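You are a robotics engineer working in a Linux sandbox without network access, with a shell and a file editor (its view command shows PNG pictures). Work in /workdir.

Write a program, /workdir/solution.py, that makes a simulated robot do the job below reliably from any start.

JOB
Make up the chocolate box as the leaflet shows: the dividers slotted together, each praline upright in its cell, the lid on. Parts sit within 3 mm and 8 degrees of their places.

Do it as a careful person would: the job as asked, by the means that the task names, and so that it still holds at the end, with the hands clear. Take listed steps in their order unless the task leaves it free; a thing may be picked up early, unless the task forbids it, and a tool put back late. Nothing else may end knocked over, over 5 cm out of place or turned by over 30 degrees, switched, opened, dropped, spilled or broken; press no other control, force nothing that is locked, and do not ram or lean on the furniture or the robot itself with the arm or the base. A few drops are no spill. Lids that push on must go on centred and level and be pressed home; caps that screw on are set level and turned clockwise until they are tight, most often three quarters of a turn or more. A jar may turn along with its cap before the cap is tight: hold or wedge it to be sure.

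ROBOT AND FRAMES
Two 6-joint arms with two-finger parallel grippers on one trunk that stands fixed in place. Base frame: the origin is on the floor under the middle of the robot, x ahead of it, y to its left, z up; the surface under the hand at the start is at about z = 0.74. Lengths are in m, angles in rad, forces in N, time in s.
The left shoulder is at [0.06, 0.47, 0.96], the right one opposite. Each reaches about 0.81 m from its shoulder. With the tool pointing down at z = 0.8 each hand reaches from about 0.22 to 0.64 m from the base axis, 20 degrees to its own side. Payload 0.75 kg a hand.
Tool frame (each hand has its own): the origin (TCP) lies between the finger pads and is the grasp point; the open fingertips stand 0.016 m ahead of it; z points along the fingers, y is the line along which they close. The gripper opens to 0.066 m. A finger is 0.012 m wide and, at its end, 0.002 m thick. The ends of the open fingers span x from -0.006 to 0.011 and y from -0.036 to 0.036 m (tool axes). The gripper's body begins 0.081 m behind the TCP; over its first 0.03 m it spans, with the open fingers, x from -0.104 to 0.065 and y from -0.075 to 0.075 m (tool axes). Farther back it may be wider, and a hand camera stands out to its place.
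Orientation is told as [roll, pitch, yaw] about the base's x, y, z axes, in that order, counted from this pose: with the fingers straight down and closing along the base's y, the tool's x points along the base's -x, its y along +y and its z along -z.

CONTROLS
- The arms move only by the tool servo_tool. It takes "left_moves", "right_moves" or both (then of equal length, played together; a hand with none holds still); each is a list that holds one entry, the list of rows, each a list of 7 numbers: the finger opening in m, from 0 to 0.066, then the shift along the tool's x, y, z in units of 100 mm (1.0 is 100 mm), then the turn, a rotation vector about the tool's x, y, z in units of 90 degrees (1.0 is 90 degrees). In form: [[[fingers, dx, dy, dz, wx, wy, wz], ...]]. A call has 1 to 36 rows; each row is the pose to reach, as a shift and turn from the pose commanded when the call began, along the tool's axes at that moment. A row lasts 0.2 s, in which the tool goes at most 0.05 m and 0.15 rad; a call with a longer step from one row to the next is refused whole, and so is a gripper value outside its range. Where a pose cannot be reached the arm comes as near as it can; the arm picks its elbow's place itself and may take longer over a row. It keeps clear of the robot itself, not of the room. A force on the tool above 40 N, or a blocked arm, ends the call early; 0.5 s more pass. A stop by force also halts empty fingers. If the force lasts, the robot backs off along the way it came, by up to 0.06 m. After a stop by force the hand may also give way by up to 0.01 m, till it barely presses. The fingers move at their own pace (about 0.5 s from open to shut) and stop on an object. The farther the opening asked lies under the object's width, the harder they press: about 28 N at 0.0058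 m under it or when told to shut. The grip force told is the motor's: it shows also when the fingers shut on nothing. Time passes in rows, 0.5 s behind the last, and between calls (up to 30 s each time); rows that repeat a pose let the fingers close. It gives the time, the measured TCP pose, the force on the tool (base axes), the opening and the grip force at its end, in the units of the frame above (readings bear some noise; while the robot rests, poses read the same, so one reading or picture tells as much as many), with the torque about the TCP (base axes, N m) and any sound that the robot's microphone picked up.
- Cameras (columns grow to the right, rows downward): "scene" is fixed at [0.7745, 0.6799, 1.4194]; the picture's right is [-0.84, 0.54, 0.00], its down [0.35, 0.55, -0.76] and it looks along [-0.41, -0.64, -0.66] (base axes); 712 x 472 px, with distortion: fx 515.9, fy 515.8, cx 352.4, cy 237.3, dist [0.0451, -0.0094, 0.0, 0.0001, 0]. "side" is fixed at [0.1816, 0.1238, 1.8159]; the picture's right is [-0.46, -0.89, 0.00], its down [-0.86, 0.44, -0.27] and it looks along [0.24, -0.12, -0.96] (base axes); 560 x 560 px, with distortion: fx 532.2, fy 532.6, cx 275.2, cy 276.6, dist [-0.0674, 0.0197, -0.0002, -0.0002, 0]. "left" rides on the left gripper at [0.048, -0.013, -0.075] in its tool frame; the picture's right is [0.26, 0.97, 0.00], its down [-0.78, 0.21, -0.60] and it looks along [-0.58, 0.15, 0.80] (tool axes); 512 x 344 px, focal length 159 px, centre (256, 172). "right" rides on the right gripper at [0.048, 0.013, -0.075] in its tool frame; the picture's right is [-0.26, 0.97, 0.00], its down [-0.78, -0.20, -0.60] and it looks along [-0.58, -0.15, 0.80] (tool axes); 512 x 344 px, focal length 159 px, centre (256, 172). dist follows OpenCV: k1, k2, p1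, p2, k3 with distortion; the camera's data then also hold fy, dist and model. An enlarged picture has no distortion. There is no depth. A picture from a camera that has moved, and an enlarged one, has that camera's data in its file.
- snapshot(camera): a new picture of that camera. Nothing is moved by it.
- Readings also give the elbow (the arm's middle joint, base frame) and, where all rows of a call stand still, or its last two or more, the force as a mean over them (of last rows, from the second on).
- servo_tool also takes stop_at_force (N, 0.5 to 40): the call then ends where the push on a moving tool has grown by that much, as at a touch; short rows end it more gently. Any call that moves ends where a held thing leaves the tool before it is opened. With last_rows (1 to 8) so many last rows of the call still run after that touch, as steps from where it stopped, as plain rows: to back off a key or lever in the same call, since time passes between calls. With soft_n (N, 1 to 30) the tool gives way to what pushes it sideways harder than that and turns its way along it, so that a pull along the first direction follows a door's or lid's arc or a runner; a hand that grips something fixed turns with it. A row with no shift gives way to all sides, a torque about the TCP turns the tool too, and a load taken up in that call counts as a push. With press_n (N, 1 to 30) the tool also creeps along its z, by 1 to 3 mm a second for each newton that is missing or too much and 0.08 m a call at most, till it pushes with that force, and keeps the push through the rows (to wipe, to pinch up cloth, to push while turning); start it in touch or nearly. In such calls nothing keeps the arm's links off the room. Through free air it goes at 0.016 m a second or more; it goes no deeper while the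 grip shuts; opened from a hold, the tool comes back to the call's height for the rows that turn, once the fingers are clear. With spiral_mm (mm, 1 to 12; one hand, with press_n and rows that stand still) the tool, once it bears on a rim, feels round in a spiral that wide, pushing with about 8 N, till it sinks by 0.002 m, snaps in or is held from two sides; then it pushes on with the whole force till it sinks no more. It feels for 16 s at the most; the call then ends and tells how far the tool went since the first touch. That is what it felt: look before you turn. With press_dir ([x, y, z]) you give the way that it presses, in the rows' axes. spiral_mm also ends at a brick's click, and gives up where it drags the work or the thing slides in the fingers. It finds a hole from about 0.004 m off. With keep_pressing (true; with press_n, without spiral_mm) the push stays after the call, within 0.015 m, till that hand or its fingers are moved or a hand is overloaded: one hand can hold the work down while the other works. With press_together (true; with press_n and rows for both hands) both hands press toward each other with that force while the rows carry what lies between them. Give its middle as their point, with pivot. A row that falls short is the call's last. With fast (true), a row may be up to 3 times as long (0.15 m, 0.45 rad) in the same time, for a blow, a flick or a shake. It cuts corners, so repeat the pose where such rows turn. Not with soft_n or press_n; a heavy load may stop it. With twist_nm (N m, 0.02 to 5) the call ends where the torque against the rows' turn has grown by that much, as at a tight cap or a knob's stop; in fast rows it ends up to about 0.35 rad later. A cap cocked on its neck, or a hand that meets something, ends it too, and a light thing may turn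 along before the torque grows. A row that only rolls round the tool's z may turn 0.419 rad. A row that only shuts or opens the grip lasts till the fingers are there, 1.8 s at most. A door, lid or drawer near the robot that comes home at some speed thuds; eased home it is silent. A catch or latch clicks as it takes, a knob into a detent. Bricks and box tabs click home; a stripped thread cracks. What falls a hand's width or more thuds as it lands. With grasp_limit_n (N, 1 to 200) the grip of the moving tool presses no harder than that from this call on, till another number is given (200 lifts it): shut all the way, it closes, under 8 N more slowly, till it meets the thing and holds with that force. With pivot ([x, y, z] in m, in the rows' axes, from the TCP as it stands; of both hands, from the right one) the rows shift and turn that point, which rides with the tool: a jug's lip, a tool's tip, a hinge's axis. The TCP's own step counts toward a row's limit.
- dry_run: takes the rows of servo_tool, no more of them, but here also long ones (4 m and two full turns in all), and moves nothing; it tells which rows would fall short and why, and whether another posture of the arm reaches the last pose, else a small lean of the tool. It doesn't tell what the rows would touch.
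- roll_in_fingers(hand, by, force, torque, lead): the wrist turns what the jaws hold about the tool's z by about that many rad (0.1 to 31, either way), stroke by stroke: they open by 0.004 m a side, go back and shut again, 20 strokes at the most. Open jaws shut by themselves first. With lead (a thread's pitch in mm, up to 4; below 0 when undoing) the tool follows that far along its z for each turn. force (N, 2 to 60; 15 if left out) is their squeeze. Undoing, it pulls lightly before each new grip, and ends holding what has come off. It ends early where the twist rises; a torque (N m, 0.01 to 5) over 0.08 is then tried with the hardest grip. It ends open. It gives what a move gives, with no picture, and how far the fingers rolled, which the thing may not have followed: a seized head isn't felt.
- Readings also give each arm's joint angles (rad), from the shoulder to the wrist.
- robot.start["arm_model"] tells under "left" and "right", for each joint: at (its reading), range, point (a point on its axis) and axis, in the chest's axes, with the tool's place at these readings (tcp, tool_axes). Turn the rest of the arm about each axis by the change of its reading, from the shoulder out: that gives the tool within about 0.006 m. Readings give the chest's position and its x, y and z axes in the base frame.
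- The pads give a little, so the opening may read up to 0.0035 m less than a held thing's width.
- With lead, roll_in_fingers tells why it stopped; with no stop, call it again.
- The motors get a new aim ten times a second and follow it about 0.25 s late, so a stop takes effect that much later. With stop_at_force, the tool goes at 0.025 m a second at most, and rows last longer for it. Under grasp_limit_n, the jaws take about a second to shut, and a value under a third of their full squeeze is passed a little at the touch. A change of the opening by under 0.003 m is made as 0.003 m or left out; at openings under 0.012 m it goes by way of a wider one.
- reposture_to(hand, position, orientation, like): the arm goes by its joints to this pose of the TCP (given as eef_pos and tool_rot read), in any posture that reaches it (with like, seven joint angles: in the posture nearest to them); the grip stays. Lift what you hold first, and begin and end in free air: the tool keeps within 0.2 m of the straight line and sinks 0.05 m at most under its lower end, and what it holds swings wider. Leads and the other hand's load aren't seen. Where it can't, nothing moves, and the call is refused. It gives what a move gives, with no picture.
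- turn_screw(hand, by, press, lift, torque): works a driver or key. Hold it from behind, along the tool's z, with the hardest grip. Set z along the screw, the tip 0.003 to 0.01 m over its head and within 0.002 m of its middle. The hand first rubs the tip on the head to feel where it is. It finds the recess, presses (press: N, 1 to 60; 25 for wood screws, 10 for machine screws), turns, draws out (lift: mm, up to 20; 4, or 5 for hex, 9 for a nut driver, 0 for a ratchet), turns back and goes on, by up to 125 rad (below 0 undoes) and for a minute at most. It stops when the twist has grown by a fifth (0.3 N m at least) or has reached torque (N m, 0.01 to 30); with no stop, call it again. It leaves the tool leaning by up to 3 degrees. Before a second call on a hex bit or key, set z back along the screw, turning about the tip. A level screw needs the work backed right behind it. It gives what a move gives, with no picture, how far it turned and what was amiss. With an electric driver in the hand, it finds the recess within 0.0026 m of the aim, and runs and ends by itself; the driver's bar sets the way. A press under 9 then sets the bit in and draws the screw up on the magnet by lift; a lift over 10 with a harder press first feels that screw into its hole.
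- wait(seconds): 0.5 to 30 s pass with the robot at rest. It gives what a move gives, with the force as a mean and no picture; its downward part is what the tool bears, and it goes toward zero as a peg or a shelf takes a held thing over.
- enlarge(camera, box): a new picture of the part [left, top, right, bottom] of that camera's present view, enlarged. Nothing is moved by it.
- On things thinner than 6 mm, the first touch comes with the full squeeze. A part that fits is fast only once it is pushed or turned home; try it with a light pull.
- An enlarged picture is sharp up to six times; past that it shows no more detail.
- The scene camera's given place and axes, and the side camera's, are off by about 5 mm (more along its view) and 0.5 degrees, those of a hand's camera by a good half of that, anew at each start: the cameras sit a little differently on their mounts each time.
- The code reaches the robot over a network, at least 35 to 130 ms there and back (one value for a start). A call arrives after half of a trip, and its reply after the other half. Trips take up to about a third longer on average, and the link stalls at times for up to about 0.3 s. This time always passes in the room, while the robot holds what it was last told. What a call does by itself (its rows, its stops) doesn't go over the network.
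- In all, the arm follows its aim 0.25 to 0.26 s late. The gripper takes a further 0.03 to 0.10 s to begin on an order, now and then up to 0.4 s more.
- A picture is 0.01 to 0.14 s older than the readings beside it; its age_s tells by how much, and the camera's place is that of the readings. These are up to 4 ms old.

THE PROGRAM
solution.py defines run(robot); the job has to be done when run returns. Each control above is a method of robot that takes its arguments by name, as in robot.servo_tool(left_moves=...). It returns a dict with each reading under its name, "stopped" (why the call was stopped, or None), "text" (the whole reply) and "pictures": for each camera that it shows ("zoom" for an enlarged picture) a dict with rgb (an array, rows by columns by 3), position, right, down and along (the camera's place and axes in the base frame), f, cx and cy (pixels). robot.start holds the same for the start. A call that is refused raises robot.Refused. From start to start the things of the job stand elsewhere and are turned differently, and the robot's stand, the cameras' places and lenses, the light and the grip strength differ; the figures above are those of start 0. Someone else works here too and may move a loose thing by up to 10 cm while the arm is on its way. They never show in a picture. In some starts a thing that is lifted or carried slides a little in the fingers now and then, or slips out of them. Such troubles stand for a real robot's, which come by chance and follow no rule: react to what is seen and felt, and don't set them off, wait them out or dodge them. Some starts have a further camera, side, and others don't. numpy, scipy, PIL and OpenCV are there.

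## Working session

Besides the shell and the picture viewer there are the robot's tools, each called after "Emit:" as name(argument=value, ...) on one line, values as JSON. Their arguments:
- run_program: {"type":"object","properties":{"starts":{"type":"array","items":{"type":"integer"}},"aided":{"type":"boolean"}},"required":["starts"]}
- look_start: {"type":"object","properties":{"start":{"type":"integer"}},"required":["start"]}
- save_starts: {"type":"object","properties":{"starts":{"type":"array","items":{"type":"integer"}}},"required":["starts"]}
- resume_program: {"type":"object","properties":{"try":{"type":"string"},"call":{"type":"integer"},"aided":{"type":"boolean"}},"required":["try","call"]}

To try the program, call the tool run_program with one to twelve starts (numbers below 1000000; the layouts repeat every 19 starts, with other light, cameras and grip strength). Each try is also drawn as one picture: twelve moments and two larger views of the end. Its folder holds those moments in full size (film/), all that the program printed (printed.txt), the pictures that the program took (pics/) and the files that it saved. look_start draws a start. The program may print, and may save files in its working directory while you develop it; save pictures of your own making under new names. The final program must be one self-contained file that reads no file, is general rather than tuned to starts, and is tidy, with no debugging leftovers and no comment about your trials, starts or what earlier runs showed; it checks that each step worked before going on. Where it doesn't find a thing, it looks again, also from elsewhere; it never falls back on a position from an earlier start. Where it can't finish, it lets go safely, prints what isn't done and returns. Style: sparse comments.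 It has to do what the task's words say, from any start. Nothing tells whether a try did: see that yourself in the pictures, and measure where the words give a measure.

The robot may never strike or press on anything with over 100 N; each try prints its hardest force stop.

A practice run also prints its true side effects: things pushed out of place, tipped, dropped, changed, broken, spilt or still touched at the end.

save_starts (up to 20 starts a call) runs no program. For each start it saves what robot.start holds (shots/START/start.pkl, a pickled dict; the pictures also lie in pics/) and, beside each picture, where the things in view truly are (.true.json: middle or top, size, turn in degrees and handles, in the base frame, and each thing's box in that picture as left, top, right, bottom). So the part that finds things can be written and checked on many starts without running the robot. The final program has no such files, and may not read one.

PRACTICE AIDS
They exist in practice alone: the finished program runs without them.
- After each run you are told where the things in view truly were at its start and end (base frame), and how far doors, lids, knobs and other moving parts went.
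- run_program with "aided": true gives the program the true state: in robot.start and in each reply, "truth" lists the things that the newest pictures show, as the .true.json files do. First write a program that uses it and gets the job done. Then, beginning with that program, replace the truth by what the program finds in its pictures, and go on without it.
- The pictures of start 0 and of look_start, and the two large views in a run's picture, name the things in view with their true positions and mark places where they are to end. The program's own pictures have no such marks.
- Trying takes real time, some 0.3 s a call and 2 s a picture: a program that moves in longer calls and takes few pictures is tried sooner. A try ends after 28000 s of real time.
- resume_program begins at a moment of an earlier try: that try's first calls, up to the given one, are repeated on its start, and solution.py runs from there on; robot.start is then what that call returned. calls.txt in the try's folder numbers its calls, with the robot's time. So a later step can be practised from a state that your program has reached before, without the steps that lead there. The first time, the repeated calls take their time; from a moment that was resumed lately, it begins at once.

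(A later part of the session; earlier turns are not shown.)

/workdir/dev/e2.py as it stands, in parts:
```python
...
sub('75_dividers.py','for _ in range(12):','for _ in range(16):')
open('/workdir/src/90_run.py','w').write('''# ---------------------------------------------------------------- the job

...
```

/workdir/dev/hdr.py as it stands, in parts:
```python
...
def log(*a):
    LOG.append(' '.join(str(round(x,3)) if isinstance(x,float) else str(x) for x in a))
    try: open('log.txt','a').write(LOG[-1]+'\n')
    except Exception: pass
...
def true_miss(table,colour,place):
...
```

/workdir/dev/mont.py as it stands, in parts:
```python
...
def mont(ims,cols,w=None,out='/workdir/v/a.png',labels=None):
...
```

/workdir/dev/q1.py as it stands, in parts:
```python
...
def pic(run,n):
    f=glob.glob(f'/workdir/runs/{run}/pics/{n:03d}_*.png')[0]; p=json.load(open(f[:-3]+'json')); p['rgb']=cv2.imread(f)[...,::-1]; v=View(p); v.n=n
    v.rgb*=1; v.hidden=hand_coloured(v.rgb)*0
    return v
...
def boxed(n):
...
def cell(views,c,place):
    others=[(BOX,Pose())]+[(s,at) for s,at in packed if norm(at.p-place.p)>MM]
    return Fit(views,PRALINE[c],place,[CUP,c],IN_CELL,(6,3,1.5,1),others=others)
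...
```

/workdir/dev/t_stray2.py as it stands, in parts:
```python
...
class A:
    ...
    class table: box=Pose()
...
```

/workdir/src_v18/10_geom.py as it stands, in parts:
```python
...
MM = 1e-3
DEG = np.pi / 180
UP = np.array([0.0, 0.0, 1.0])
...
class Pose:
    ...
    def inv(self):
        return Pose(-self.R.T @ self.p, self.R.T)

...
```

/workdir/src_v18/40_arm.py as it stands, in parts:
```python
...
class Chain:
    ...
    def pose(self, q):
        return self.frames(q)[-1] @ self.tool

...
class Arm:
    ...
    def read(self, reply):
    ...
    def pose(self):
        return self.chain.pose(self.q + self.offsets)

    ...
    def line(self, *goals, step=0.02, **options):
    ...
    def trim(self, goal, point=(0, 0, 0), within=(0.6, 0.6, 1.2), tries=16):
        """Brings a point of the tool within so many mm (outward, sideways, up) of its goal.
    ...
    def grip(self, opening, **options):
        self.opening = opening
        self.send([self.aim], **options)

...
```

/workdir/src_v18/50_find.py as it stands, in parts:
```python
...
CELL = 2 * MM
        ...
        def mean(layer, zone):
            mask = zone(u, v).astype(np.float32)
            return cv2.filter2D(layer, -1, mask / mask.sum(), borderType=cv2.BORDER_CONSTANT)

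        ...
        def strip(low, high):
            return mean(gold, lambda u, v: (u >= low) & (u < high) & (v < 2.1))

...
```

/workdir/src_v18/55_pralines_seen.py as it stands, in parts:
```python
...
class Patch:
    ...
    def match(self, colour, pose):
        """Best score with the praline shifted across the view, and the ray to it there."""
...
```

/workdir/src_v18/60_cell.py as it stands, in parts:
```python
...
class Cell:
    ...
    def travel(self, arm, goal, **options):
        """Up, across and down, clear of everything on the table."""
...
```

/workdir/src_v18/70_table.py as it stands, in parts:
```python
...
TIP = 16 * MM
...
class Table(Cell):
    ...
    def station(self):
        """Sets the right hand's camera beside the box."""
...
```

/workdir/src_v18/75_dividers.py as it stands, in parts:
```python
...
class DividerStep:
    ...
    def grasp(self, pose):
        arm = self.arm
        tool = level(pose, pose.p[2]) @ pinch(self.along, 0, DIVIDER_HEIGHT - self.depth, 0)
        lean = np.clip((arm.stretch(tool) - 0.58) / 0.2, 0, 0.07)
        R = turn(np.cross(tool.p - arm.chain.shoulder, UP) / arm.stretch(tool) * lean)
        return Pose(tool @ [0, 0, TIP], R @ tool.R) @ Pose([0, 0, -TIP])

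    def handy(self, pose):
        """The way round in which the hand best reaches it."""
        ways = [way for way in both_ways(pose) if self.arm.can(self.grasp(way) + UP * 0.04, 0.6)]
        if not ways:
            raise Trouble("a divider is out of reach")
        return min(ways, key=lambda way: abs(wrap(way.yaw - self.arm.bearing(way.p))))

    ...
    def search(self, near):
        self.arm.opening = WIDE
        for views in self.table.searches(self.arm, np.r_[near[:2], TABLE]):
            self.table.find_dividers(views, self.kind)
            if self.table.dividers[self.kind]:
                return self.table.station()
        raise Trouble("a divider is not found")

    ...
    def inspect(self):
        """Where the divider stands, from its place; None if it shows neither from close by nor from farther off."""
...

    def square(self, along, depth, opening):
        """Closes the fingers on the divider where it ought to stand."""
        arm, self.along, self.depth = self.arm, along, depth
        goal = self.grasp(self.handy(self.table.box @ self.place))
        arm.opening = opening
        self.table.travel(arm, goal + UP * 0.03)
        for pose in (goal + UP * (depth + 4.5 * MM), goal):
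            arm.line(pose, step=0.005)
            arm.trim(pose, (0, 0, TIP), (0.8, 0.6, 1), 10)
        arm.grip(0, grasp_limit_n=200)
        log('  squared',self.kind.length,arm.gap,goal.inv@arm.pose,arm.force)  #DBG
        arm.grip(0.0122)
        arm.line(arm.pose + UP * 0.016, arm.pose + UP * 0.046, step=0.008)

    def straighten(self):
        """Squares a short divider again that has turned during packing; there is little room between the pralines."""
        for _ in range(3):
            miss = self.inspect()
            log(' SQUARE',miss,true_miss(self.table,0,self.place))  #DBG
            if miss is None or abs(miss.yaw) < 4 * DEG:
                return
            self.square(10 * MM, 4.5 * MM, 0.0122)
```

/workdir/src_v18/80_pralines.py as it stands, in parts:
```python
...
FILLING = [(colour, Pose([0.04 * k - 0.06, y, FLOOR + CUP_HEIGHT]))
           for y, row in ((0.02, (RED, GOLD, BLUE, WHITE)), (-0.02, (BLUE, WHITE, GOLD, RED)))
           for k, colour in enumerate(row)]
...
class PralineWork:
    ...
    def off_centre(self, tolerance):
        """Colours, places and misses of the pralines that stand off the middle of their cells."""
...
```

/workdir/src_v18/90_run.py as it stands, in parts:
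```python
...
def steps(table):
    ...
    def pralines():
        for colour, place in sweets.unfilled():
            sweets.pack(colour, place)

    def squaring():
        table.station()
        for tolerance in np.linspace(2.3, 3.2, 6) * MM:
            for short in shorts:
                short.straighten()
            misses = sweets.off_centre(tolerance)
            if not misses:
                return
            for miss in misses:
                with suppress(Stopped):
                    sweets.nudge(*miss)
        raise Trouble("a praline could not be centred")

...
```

```bash
cd /workdir && python3 - <<'E'
import re,glob,numpy as np
np.set_printoptions(precision=2,suppress=True,linewidth=200)
fl=lambda s:[float(x) for x in s.replace(',',' ').split()]
first=[];last=[];N=[];runs=0
for f in sorted(glob.glob('runs/04[0-6]_start*/log.txt')+glob.glob('runs/05[0236]_start*/log.txt')):
    L=open(f).read().splitlines(); rounds={}
    for l in L:
        m=re.match(r" CELL (\d) (\d+) (\d+) \[([^\]]*)\] \[([^\]]*)\] (\S+)",l)
        if m: rounds.setdefault(int(m[2]),[]).append(np.hypot(*fl(m[5])[:2]))
    if rounds:
        R=[rounds[k] for k in sorted(rounds)]; first+=R[0]; last+=R[-1]; N.append((sum('NUDGE' in l for l in L),len(R)))
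b=[0,1,1.5,1.8,2,2.3,2.5,2.7,3,4,20]
print(len(N),'runs'); print(np.histogram(first,b)[0],np.histogram(last,b)[0],b)
from collections import Counter; print(Counter(N))
# outcome of nudges
out=[]
for f in sorted(glob.glob('runs/0[3-5]*_start*/log.txt')):
    L=open(f).read().splitlines()
    for i,l in enumerate(L):
        m=re.match(r"  NUDGE (\d) \[([^\]]*)\] \[([^\]]*)\]",l)
        if m:
            for k in L[i:]:
                n=re.match(r" CELL (\d) (\d+) (\d+) \[([^\]]*)\] \[([^\]]*)\] (\S+)",k)
                if n and fl(n[4])==fl(m[2]): out.append((int(m[1]),np.hypot(*fl(m[3])[:2]),np.hypot(*fl(n[5])[:2]))); break
out=np.array(out); print(len(out))
for c in range(1,5):
    k=out[:,0]==c; print(c,k.sum(),out[k,1].mean().round(2),np.sort(out[k,2]).round(1))
E
```

```text
83 runs
[400 157  40  15  20   7   7   8   7   3] [414 161  47  20  20   2   0   0   0   0] [0, 1, 1.5, 1.8, 2, 2.3, 2.5, 2.7, 3, 4, 20]
Counter({(0, 1): 64, (1, 2): 13, (2, 3): 2, (6, 3): 1, (2, 2): 1, (8, 2): 1, (3, 2): 1})
315
1 76 3.55 [0.2 0.4 0.5 0.5 0.6 0.6 0.7 0.7 0.7 0.7 0.7 0.7 0.8 0.8 0.8 0.8 0.8 0.8 0.9 0.9 0.9 0.9 0.9 0.9 0.9 1.  1.  1.  1.  1.1 1.1 1.1 1.2 1.2 1.2 1.3 1.3 1.4 1.5 1.6 1.7 1.7 1.7 1.7 1.8 1.8 1.8 1.8 1.8
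 1.9 1.9 1.9 2.  2.  2.1 2.1 2.2 2.2 2.3 2.3 2.3 2.3 2.4 2.4 2.6 2.6 2.7 2.7 3.  3.1 3.2 3.2 3.2 3.2 3.5 4. ]
2 88 3.43 [0.1 0.3 0.4 0.4 0.5 0.6 0.6 0.6 0.6 0.7 0.8 0.8 0.8 0.9 0.9 0.9 0.9 0.9 0.9 1.  1.1 1.1 1.1 1.1 1.1 1.1 1.2 1.2 1.2 1.2 1.3 1.5 1.6 1.6 1.6 1.6 1.7 1.7 1.8 1.8 1.8 2.  2.  2.  2.  2.1 2.1 2.2 2.4
 2.4 2.4 2.5 2.5 2.5 2.6 2.6 2.6 2.6 2.6 2.7 2.8 2.8 2.8 2.9 3.  3.  3.  3.1 3.1 3.2 3.3 3.5 3.5 3.5 3.5 3.7 3.8 3.8 3.8 3.9 3.9 4.  4.  4.3 4.4 4.5 4.8 5. ]
3 72 3.49 [0.1 0.2 0.4 0.6 0.6 0.6 0.7 0.7 0.7 0.7 0.8 0.8 0.8 0.8 0.9 0.9 0.9 1.  1.1 1.1 1.1 1.1 1.2 1.2 1.2 1.3 1.3 1.3 1.3 1.3 1.4 1.4 1.4 1.4 1.4 1.4 1.4 1.5 1.6 1.6 1.6 1.6 1.6 1.6 1.7 1.7 1.8 1.8 1.9
 1.9 2.  2.1 2.2 2.2 2.3 2.3 2.4 2.4 2.5 2.5 2.6 2.6 2.7 2.7 3.  3.  3.1 3.3 3.4 3.4 3.4 3.5]
4 79 3.43 [0.2 0.2 0.4 0.5 0.6 0.7 0.7 0.7 0.7 0.8 0.8 0.9 0.9 1.  1.  1.1 1.1 1.1 1.1 1.1 1.1 1.1 1.1 1.1 1.1 1.2 1.2 1.2 1.3 1.3 1.3 1.4 1.4 1.4 1.4 1.5 1.5 1.5 1.6 1.6 1.6 1.6 1.6 1.6 1.7 1.7 1.7 1.8 1.8
 1.8 1.9 1.9 1.9 1.9 1.9 1.9 1.9 2.  2.  2.  2.  2.1 2.1 2.3 2.4 2.5 2.6 2.7 2.8 3.  3.  3.1 3.1 3.3 3.3 3.6 4.  4.7 7.1]
```

```bash
cd /workdir/dev && ls ../runs/060_start267/pics/*.png | tail -100 | head -50 | xargs -n1 basename | tr '\n' ' '; python3 - <<'E'
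exec(open('q1.py').read().split("ims=[]")[0])
ns=[int(f.split('/')[-1][:3]) for f in sorted(glob.glob(f'/workdir/runs/{run}/pics/*.png'))]
ns=[n for n in ns if 380<n<600]
mont([pic(run,n).rgb.astype(np.uint8)[...,::-1].copy() for n in ns],7,w=280,labels=ns)
for n in (554,561,562,564,565,589,590,592,593):
    v=boxed(n); F=[cell([v],c,p) for c,p in FILLING]
    print('    ',' '.join('(%4.1f %4.1f|%.2f)'%(*((f.pose.p-p.p)[:2]*1e3),f.share) for f,(c,p) in zip(F,FILLING)))
E
```

```text
281_zoom.png 282_zoom.png 285_zoom.png 286_zoom.png 297_zoom.png 298_zoom.png 311_zoom.png 312_zoom.png 316_zoom.png 319_zoom.png 327_zoom.png 328_zoom.png 330_zoom.png 331_zoom.png 336_zoom.png 337_zoom.png 349_zoom.png 350_zoom.png 356_zoom.png 364_zoom.png 365_zoom.png 377_zoom.png 378_zoom.png 382_zoom.png 391_zoom.png 392_zoom.png 404_zoom.png 405_zoom.png 408_zoom.png 416_zoom.png 418_zoom.png 429_zoom.png 430_zoom.png 433_zoom.png 441_zoom.png 442_zoom.png 453_zoom.png 454_zoom.png 457_zoom.png 465_zoom.png 466_zoom.png 478_zoom.png 479_zoom.png 482_zoom.png 495_zoom.png 496_zoom.png 511_zoom.png 512_zoom.png 515_zoom.png 523_zoom.png true [[-1.0, 0.0], [-2.0, 0.0], [-2.0, 1.0], [-1.0, 0.0], [-1.0, 2.0], [-2.0, 1.0], [-4.0, 1.0], [-1.0, 1.0]]
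554 <[358.1  54.2 740.8] [  1.3   1.6 -90.6]> 0.62 223
     ( 2.2 -1.9|0.33) ( 0.8 -0.7|0.61) (-0.9  0.4|0.61) (-1.1 -0.4|0.80) ( 2.7  1.7|0.12) (-0.3  2.2|0.22) (-0.4  0.6|0.69) (-0.4  1.0|0.81)
561 <[360.   40.3 742. ] [ -0.6  -2.5 -89.9]> 0.8 293
     ( 0.4 -1.0|0.71) ( 0.0  0.2|0.39) (-1.2  0.4|0.54) (-0.9  0.3|0.43) (-0.8  0.5|0.46) ( 0.7  0.2|0.35) (-1.1  0.7|0.54) (-1.3  1.1|0.79)
562 <[360.4  54.5 744.5] [  1.4   0.8 -90.9]> 0.96 355
     (-0.9 -0.5|0.43) ( 0.3 -0.3|0.47) (-0.3 -0.5|0.52) (-1.0 -0.1|0.66) (-0.7  0.3|0.63) ( 0.7  0.0|0.69) ( 0.7  0.1|0.53) ( 0.1  0.6|0.86)
564 <[359.3  40.  741.2] [ -0.7  -2.4 -89.9]> 0.69 297
     ( 1.1 -1.5|0.80) (-0.3  0.0|0.46) (-1.0  0.2|0.39) (-0.9  0.0|0.47) (-1.4  0.6|0.50) ( 0.6  0.1|0.46) (-1.0  1.3|0.48) (-1.0  1.0|0.87)
565 <[360.5  54.4 744.5] [  1.4   0.8 -90.9]> 0.94 350
     (-0.8 -0.8|0.41) ( 0.6 -0.3|0.53) (-0.0 -0.2|0.45) (-1.0 -0.1|0.72) (-0.8  0.0|0.69) ( 0.8 -0.0|0.73) ( 1.7 -0.3|0.61) (-0.0  0.5|0.86)
589 <[360.   37.1 741.5] [ -0.6  -2.5 -89.8]> 0.66 288
     (-0.2 -0.8|0.62) (-2.4 -0.3|0.45) (-4.0  0.2|0.42) (-4.1 -0.4|0.48) (-3.2  0.6|0.50) (-1.3  0.1|0.45) (-3.0  1.1|0.45) (-3.2  1.0|0.80)
590 <[360.8  51.6 744.3] [  1.4   0.9 -90.8]> 0.94 352
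     ( 0.0  0.6|0.37) (-2.2 -0.2|0.34) (-3.0  0.6|0.56) (-3.1 -0.1|0.60) (-2.4 -0.2|0.71) (-0.7  0.1|0.72) (-1.8  0.4|0.59) (-1.8  0.3|0.78)
592 <[361.8  38.3 743.1] [ -0.4  -2.6 -90. ]> 0.72 208
     (-0.8 -0.8|0.72) (-2.5 -0.7|0.55) (-3.6  0.3|0.48) (-3.4 -0.0|0.57) (-2.8  0.2|0.41) (-1.2  0.3|0.58) (-3.5  0.9|0.56) (-4.1  1.1|0.62)
593 <[360.9  51.7 744.3] [  1.4   0.9 -90.8]> 0.98 363
     (-1.7  0.3|0.33) (-1.6 -0.2|0.38) (-3.1 -0.2|0.47) (-3.2 -0.1|0.53) (-2.3  0.4|0.52) (-0.8  0.1|0.72) (-1.2  0.0|0.60) (-1.8  0.3|0.76)
```

View /workdir/v/a.png

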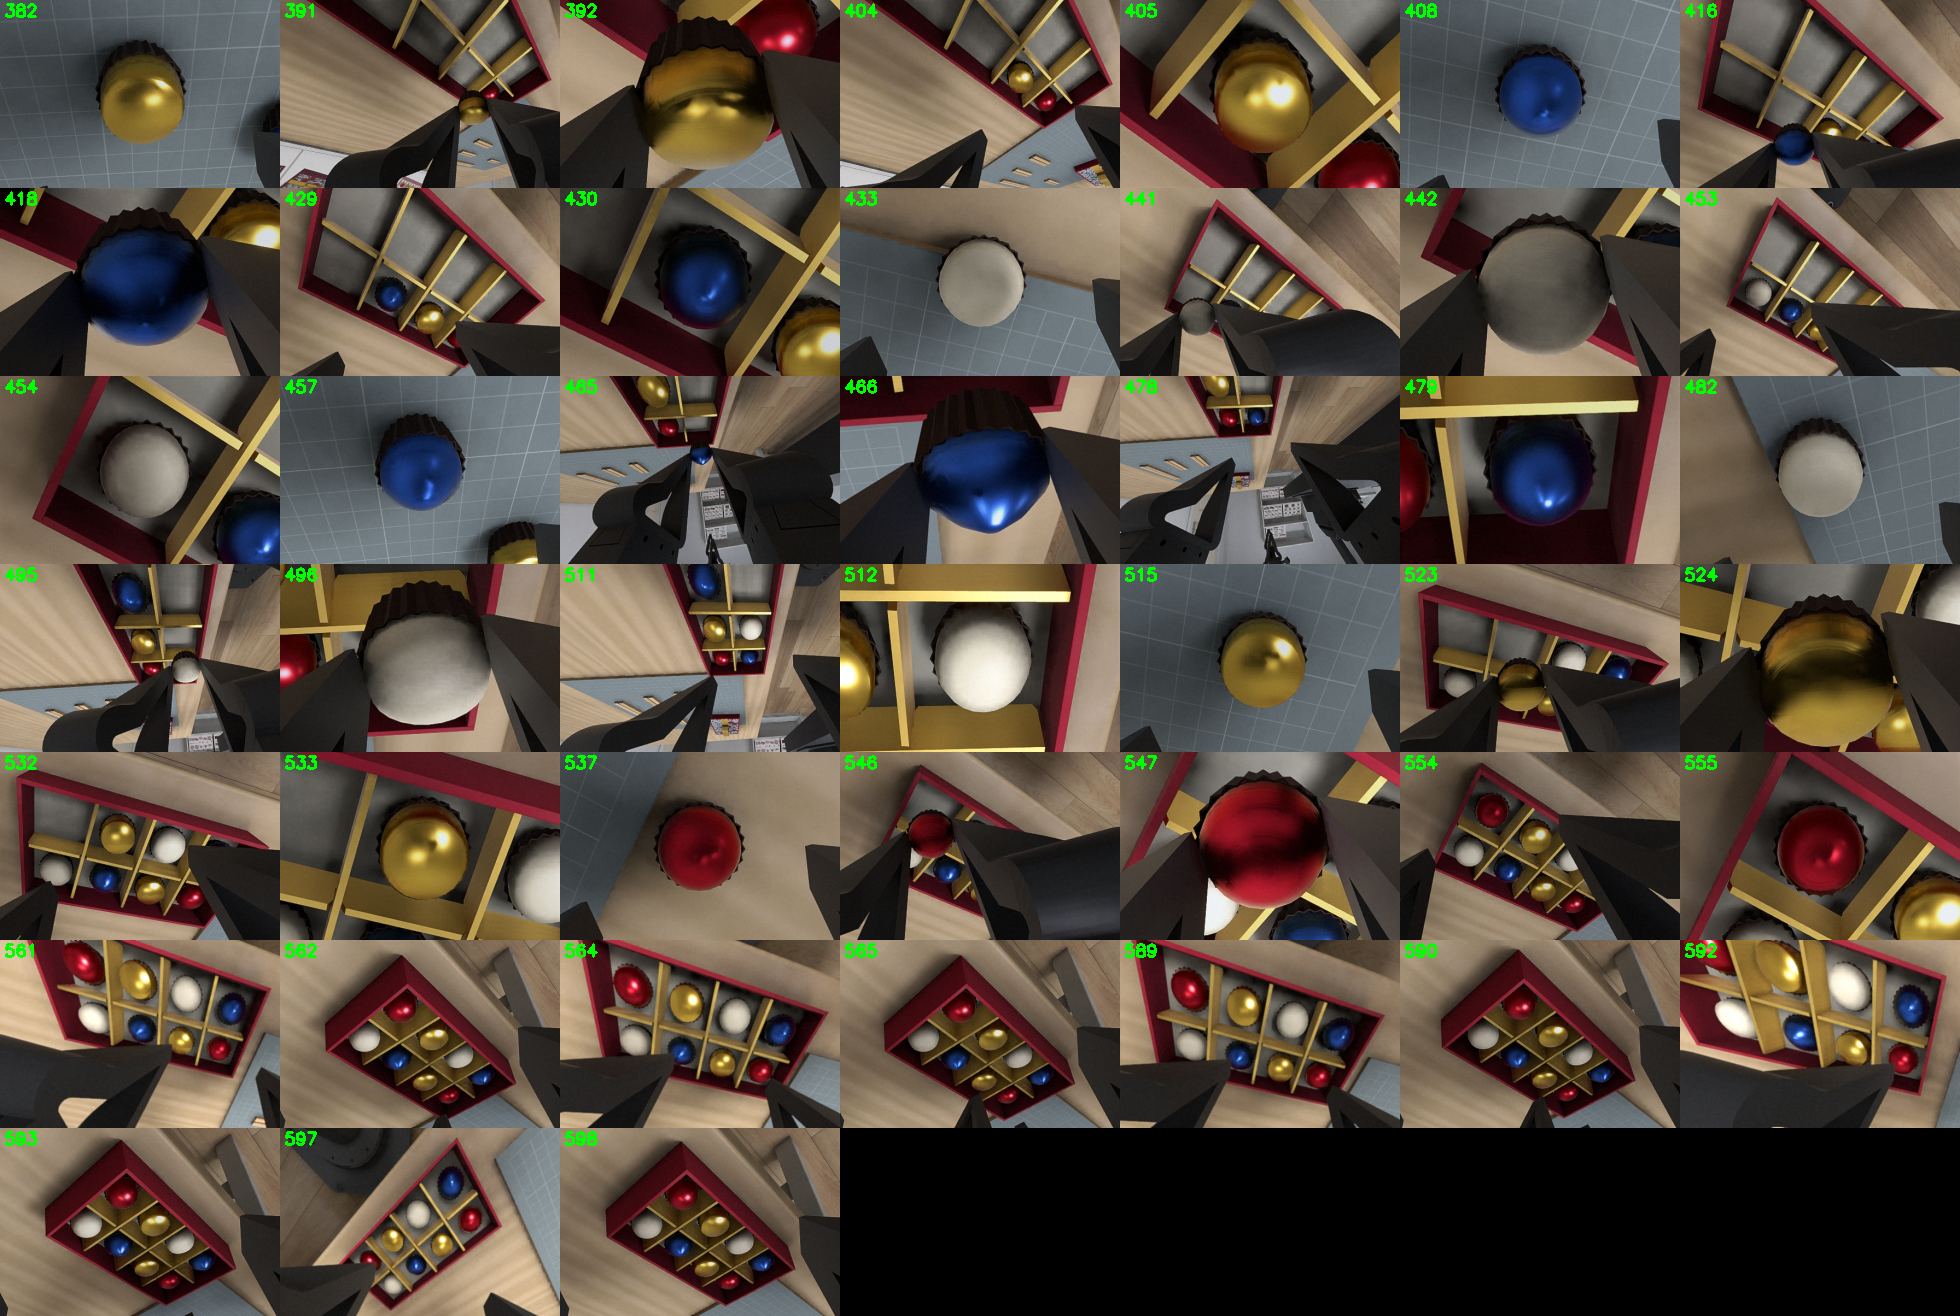

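```bash
cd /workdir && python3 - <<'E'
import re,glob,numpy as np
np.set_printoptions(precision=1,suppress=True,linewidth=200)
fl=lambda s:[float(x) for x in s.replace(',',' ').split()]
Y=[];n=0
for f in sorted(glob.glob('runs/0[345]*_start*/log.txt')):
    L=open(f).read().splitlines()
    if not any('checking the filling' in l for l in L): continue
    n+=1
    i0=[i for i,l in enumerate(L) if 'checking the filling' in l][0]
    for i,l in enumerate(L):
        m=re.match(r" SQUARE <\[([^\]]*)\] \[([^\]]*)\]",l)
        if m and f.split('/')[1]>='037': Y.append(abs(fl(m[2])[2]))
        if i>i0 and l.startswith('  squared') and f.split('/')[1]>='035':
            W=lambda l:np.array(fl(re.match(r"  watch \d+ <\[([^\]]*)\]",l)[1]))
            b=[W(x) for x in L[:i] if x.startswith('  watch')][-2:]; a=[W(x) for x in L[i:] if x.startswith('  watch')][:2]
            sq=[x for x in L[:i] if x.startswith(' SQUARE')][-1]; sq2=[x for x in L[i:] if x.startswith(' SQUARE')][0]
            cells=[np.hypot(*fl(re.match(r" CELL \d \d+ \d+ \[[^\]]*\] \[([^\]]*)\]",x)[1])[:2]) for x in L[i:] if x.startswith(' CELL')][:8]
            print(f.split('/')[1],'box moved',a[1]-b[1],l.strip()[:70],'yaw',fl(re.search(r"\] \[([^\]]*)\]",sq)[1])[2],'->',fl(re.search(r"\] \[([^\]]*)\]",sq2)[1])[2] if 'None' not in sq2[:14] else None,np.array(cells))
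print(n,np.histogram(Y,[0,1,2,3,4,5,6,7,8,30]))
E
sed -n 165,251p src/40_arm.py
```

```text
040_start153 box moved [ 0.5  3.8 -0.2] squared 0.0 <[-2.2 -1.8 -3.9] [-0.4  0.   0.4]> yaw 4.2 -> -0.2 [3.3 3.1 2.3 2.3 2.4 1.8 1.4 0.4]
045_start198 box moved [-0.8  0.5  0. ] squared 0.001 <[ 0.1 -0.4  0.2] [-0.  -0.5 -0.6]> yaw 5.1 -> 0.6 [1.1 0.3 1.1 0.8 2.2 0.4 0.7 0.5]
046_start214 box moved [ 0.1 -1.8  0. ] squared 0.0 <[-1.9 -2.6 -4.1] [-0.4  0.3 -0. ]> yaw 5.7 -> 0.7 [1.3 1.8 0.9 1.2 2.1 1.1 1.3 1.2]
047_start207 box moved [ 0.1 -0.2 -0.5] squared 0.001 <[-0.5 -1.   0.1] [ 0.2 -0.1 -0. ]> yaw 13.4 -> 0.3 [2.9 1.2 0.6 0.9 1.5 2.7 0.2 0. ]
047_start207 box moved [0.1 0.4 0.2] squared 0.001 <[-0.4  0.4  0.7] [ 0.   0.  -0.3]> yaw 4.7 -> 0.1 [2.9 1.2 0.6 0.9 1.5 2.7 0.2 0. ]
047_start209 box moved [ 0.2 -2.8 -0.1] squared 0.001 <[-1.7 -0.7 -1.8] [-0.1  0.3 -0.1]> yaw -10.5 -> -0.1 [2.3 0.4 4.5 0.9 0.5 1.2 1.1 1.6]
052_start239 box moved [ 3.8 -2.9 -0.2] squared 0.0 <[-1.9  4.6 -4.1] [ 0.9  0.2 -0.5]> yaw 4.1 -> 0.6 [2.9 2.4 3.9 2.4 2.3 2.6 2.7 3.2]
053_start244 box moved [0.4 0.4 0.4] squared 0.001 <[0.1 0.  0.4] [ 0.1  0.2 -0. ]> yaw 7.5 -> 0.1 [1.  0.7 1.1 0.8 1.4 2.8 0.3 0.9]
056_start252 box moved [-0.2 -0.2  0. ] squared 0.001 <[-0.1 -0.1  0.3] [-0.3 -0.1  0.3]> yaw -6.5 -> -0.5 [2.7 1.1 1.3 1.7 1.  1.8 1.8 0.1]
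159 (array([370,  41,  10,   2,   3,   2,   1,   1,   2]), array([ 0,  1,  2,  3,  4,  5,  6,  7,  8, 30]))
            go = np.abs(q - at) > 0.1 * DEG
            self.way, at = np.where(go, np.sign(q - at), self.way), np.where(go, q, at)
            last, aim = aim, np.where(go, q + self.lead(q, self.way), aim)
            count = self.rows_between(last, aim, 0.048, 0.145)
            aims += [last + (aim - last) * k / count for k in range(1, count + 1)]
        self.send(aims, **options)
        self.learn(before)

    def rows_between(self, a, b, shift, angle):
        for count in range(1, 200):
            poses = [self.chain.pose(a + (b - a) * k / count) for k in range(count + 1)]
            steps = np.array([(p.inv @ q).vector for p, q in zip(poses, poses[1:])])
            if (np.linalg.norm(steps.reshape(-1, 2, 3), axis=-1) <= [shift, angle]).all():
                break
        return count

    def line(self, *goals, step=0.02, **options):
        path, q, at = [], self.q + self.offsets, self.pose
        for goal in goals:
            spin = turn_of(goal.R @ at.R.T)
            count = int(max(norm(goal.p - at.p) / step, norm(spin) / min(0.12, 12 * step))) + 1
            for k in np.arange(1, count + 1) / count:
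                q = self.chain.joints(Pose(at.p + (goal.p - at.p) * k, turn(spin * k) @ at.R), q)
                if q is None:
                    raise Trouble("a place is out of reach")
                path.append(q)
            at = goal
        self.follow(path, **options)

    def slopes(self, point):
        """How each joint moves a point of the tool outward, sideways and up, and how it turns the tool about z."""
        frames = self.chain.frames(self.q + self.offsets)
        axes = np.array([f.R @ axis for f, axis in zip(frames, self.chain.axes)])
        pivots = np.array([f @ pivot for f, pivot in zip(frames, self.chain.points)])
        R = about_z(self.bearing(self.pose.p))
        return np.c_[np.cross(axes, self.pose @ point - pivots) @ R, axes[:, 2]].T, R

    def trim(self, goal, point=(0, 0, 0), within=(0.6, 0.6, 1.2), tries=16):
        """Brings a point of the tool within so many mm (outward, sideways, up) of its goal.

        The joints stick and slip by about a millimetre, so it tries repeatedly and with as few as will do."""
        within, extra = np.r_[np.array(within) * MM, 0.7 * DEG], np.zeros(6)
        trail=[]  #DBG
        for attempt in range(tries + 1):
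            slopes, R = self.slopes(point)
            miss = np.r_[(goal @ point - self.pose @ point) @ R, turn_of(goal.R @ self.pose.R.T)[2]]
            trail.append(miss[:3]*1e3)  #DBG
            good = (np.abs(miss) < within * max(1, 2 * attempt / tries)).all()
            if good or attempt == tries or norm(miss[:3]) > 0.02:
                log('     trim',attempt,good,(miss/[MM,MM,MM,DEG]).round(1),np.min(trail,0).round(1),np.max(trail,0).round(1))  #DBG
                return good
            joints = np.array([4 if abs(slopes[0, 4]) > 0.11 else 2, 0, 1, 5])
            change, active = np.zeros(6), np.zeros(4, bool)
            for _ in range(3):
                active |= np.abs(miss - slopes @ change) > 0.9 * within
                change[joints[active]] = np.linalg.lstsq(slopes[active][:, joints[active]], miss[active], rcond=0.02)[0]
            change *= min(1, 1.5 * DEG / np.abs(change).max())
            before, self.way = self.q, np.sign(change)
            extra *= np.sign(extra) == self.way
            self.send([self.q + 0.8 * change + extra + self.lead(self.q, self.way)])
            self.learn(before)
            stuck = (self.q - before) * self.way < 0.35 * np.abs(change)
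            extra = stuck * np.clip(extra + self.way * np.array([0.07, 0.14, 0.1, 0, 0.13, 0.15]) * DEG, -DEG, DEG)

    def swing(self, goal, step=0.035, **options):
        a, b = self.q + self.offsets, self.chain.joints(goal)
        if b is None:
            raise Trouble("a place is out of reach")
        count = self.rows_between(a, b, step, 4 * step)
        self.follow([a + (b - a) * k / count for k in range(1, count + 1)], **options)

    def carry(self, goal):
        """Across at the greater of the two heights."""
        height = max(self.pose.p[2], goal.p[2])
        self.line(self.pose + UP * (height - self.pose.p[2]))
        self.swing(goal + UP * (height - goal.p[2]), step=0.025)
        self.line(goal)

    def grip(self, opening, **options):
        self.opening = opening
        self.send([self.aim], **options)

    def relax(self, opening, **options):
        """Moves the fingers with the joints aimed at the middle of their friction, where they creep least."""
        self.opening, self.way = opening, np.zeros(6)
        self.send([self.q + self.lead(self.q, self.way)], **options)
```

```bash
cd /workdir && for r in 040_start153 045_start198 046_start214 047_start207 047_start209 052_start239 053_start244 056_start252; do echo == $r; awk '/checking the filling/{f=1} f' runs/$r/log.txt | grep -B7 '^  squared' | grep -v 'fit:' | cut -c1-150; done
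```

```text
== 040_start153
 SQUARE <[-0.6 -0.1  0.2] [-1.9 -0.1 -0.7]> 
  watch 167 <[353.5  50.8 741.1] [ -0.4   0.2 -90.9]> 0.88 262
  watch 168 <[355.7  50.1 738.9] [ -0.1  -0.3 -90.9]> 0.95 341
 SQUARE <[-0.5  0.8  0.1] [-0.2 -0.   4.2]> 
     trim 3 True [-0.8 -0.1  0.1  0.4] [-1.4 -0.1 -0.6] [1.1 0.9 2.1]
     trim 10 False [-2.1 -1.4 -3.7  0.3] [-2.2 -2.5 -4.2] [-1.3 -1.4 -3.7]
  squared 0.0 <[-2.2 -1.8 -3.9] [-0.4  0.   0.4]>
== 045_start198
STEP checking the filling 444.4
  watch 171 <[358.1  67.6 741.1] [ -0.   -0.  -31.5]> 0.93 268
  watch 172 <[359.8  68.5 739.9] [ -0.4  -0.  -31.5]> 0.94 304
 SQUARE <[0.1 1.4 0.3] [3.  0.4 5.1]> 
     trim 8 True [-0.6  0.9  0.  -0.3] [-2.   0.9 -1.1] [1.3 2.1 0.6]
     trim 6 True [ 0.6  0.3  0.3 -0.6] [0.6 0.3 0.3] [0.9 1.  0.7]
  squared 0.001 <[ 0.1 -0.4  0.2] [-0.  -0.5 -0.6]>
== 046_start214
STEP checking the filling 464.0
  watch 171 <[303.8  33.2 740.8] [ -0.1  -0.1 -91.6]> 0.9 244
  watch 172 <[304.   34.1 739.5] [  0.2   0.1 -91.5]> 0.96 354
 SQUARE <[ 0.1 -1.   0.4] [-0.8 -0.2  5.7]> 
     trim 0 True [ 0.2  0.6 -0.4 -0. ] [ 0.2  0.6 -0.4] [ 0.2  0.6 -0.4]
     trim 10 False [-2.7 -0.6 -3.9 -0. ] [-2.7 -0.8 -4.2] [-0.6 -0.4 -3.9]
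  squared 0.0 <[-1.9 -2.6 -4.1] [-0.4  0.3 -0. ]>
== 047_start207
STEP checking the filling 767.2
  watch 192 <[283.3  29.2 740. ] [  0.   -0.1 -72.1]> 0.84 264
  watch 193 <[284.7  30.  737.9] [ -0.1   0.  -72.1]> 0.93 300
 SQUARE <[-0.1 -0.1  0.5] [-0.   0.1 13.4]> ('TRUE', ([-17.5, -18.5], 0), [5, 2, 14])
     trim 0 True [ 0.4 -0.2 -0.5 -0.1] [ 0.4 -0.2 -0.5] [ 0.4 -0.2 -0.5]
     trim 0 True [ 0.2 -0.5 -0.3 -0. ] [ 0.2 -0.5 -0.3] [ 0.2 -0.5 -0.3]
  squared 0.001 <[-0.5 -1.   0.1] [ 0.2 -0.1 -0. ]>
--
 SQUARE <[0.6 0.8 0.2] [ 0.9 -0.1  1.2]> ('TRUE', ([20.0, -19.4], 0), [5, 1, 1])
  watch 198 <[283.   29.2 740.4] [ -0.2   0.1 -72.1]> 0.87 136
  watch 199 <[284.6  29.7 737.5] [ -0.1   0.1 -72.1]> 0.97 307
 SQUARE <[-0.1  0.1  0.4] [-0.6  0.   4.7]> ('TRUE', ([18.3, 20.7], 0), [5, 1, 1])
     trim 0 True [-0.1 -0.2  0.1 -0.1] [-0.1 -0.2  0.1] [-0.1 -0.2  0.1]
     trim 0 True [ 0.2 -0.1  0.  -0.2] [ 0.2 -0.1  0. ] [ 0.2 -0.1  0. ]
  squared 0.001 <[-0.4  0.4  0.7] [ 0.   0.  -0.3]>
== 047_start209
 SQUARE <[-0.1 -0.1  0.3] [-0.1 -0.1 -0.1]> ('TRUE', ([-19.9, -19.1], 0), [-1, 0, -11])
  watch 204 <[307.2  32.8 740.2] [ -0.1   0.2 -90.5]> 0.88 262
  watch 205 <[307.   34.6 740.2] [  0.1   0.1 -90.4]> 0.95 334
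 SQUARE <[ 0.1 -0.8  0.3] [ -1.6   0.3 -10.5]> ('TRUE', ([-12.1, 18.2], 0), [-1, 0, -11])
     trim 0 True [-0.6  0.3 -0.4 -0.1] [-0.6  0.3 -0.4] [-0.6  0.3 -0.4]
     trim 10 False [-2.4 -0.7 -4.1 -0.1] [-2.4 -0.7 -4.1] [-0.2 -0.4 -3.9]
  squared 0.001 <[-1.7 -0.7 -1.8] [-0.1  0.3 -0.1]>
== 052_start239
STEP checking the filling 684.8
  watch 168 <[314.3  86.8 739.8] [  0.1   0.  -30.1]> 0.89 313
  watch 169 <[313.9  87.5 740. ] [ -0.2   0.1 -30.2]> 0.94 299
 SQUARE <[0.4 0.3 0.6] [ 2.  -0.1  4.1]> 
     trim 0 True [-0.7 -0.4 -0.1 -0.1] [-0.7 -0.4 -0.1] [-0.7 -0.4 -0.1]
     trim 10 False [-3.6  1.1 -3.7 -0.1] [-3.6  0.8 -4.5] [-1.4  1.3 -3.7]
  squared 0.0 <[-1.9  4.6 -4.1] [ 0.9  0.2 -0.5]>
== 053_start244
STEP checking the filling 463.5
  watch 173 <[305.   34.6 740.4] [ -0.2  -0.  -90.3]> 0.81 215
  watch 174 <[305.5  35.6 739.3] [  0.2  -0.1 -90.2]> 0.93 343
 SQUARE <[0.1 0.3 0.6] [-0.  -0.1  7.5]> 
     trim 0 True [-0.1 -0.2  0.6  0. ] [-0.1 -0.2  0.6] [-0.1 -0.2  0.6]
     trim 0 True [-0.2  0.2  0.   0. ] [-0.2  0.2  0. ] [-0.2  0.2  0. ]
  squared 0.001 <[0.1 0.  0.4] [ 0.1  0.2 -0. ]>
== 056_start252
 SQUARE <[-0.3  0.1  0.3] [0.4 0.  0.3]> 
  watch 184 <[309.2  34.8 741.2] [ -0.2   0.1 -90.2]> 0.77 238
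  watch 185 <[308.9  37.  740.1] [  0.2   0.1 -90. ]> 0.95 338
 SQUARE <[ 0.  -0.4  0.2] [-1.9  0.2 -6.5]> 
     trim 6 True [-0.1  0.4 -1.1  0.5] [-1.2  0.2 -1.2] [1.6 0.6 2.1]
     trim 2 True [ 0.7 -0.5  0.1  0.3] [-1.  -0.5 -2. ] [0.7 0.2 0.1]
  squared 0.001 <[-0.1 -0.1  0.3] [-0.3 -0.1  0.3]>
```

```bash
cd /workdir && python3 - <<'E'
p='src/75_dividers.py'; s=open(p).read()
a=s.index('    def square(self')
s=s[:a]+'''    def square(self, along, depth, opening):
        """Closes the fingers on the divider where it ought to stand, unless they land on the dividers' tops."""
        arm, self.along, self.depth = self.arm, along, depth
        goal = self.grasp(self.handy(self.table.box @ self.place))
        above = goal + UP * (depth + 4.5 * MM)
        arm.opening = opening
        self.table.travel(arm, goal + UP * 0.03)
        arm.line(above, step=0.005)
        arm.trim(above, (0, 0, TIP), (0.8, 0.6, 1), 10)
        arm.line(goal, step=0.005)
        log('  descent',along*1e3,goal.inv@arm.pose,arm.force)  #DBG
        if arm.pose.p[2] - goal.p[2] < depth - 1.5 * MM:
            arm.trim(goal, (0, 0, TIP), (0.8, 0.6, 1), 10)
            arm.grip(0, grasp_limit_n=200)
            log('  squared',self.kind.length,arm.gap,goal.inv@arm.pose,arm.force)  #DBG
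            arm.grip(0.0122)
        arm.line(arm.pose + UP * 0.016, arm.pose + UP * 0.046, step=0.008)

    def straighten(self):
        """Squares a short divider again that has turned during packing; there is little room between the pralines."""
        for along in (12, 13.5, 12):
            miss = self.inspect()
            log(' SQUARE',miss,true_miss(self.table,0,self.place))  #DBG
            if miss is None or abs(miss.yaw) < 4 * DEG:
                return
            self.square(along * MM, 4.5 * MM, 0.0122)

'''
open(p,'w').write(s)
p='src/90_run.py'; s=open(p).read()
s=s.replace("for tolerance in np.linspace(2.3, 3.2, 6) * MM:","for tolerance in np.array([2.1, 2.1, 2.1, 2.4, 2.7, 3]) * MM:")
open(p,'w').write(s)
E
cat > dev/x27.py <<'E'

_steps=steps
def steps(table):
    S=_steps(table); shorts=[s[1].__self__ for s in S[5:8]]; sweets=S[2][1].__self__
    def trial():
        table.station()
        log('TRIAL none'); sweets.off_centre(1)
        for along in (12,13.5,10):
            for k,short in enumerate(shorts):
                m=short.inspect(); log('TRY',along,k,m)
                short.square(along*MM,4.5*MM,0.0122)
            log('TRIAL',along); sweets.off_centre(1)
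    return S[:9]+[('trial',trial)]+S[9:]
E
python3 build.py dev dev/x27.py
```

```text
2482 lines
```

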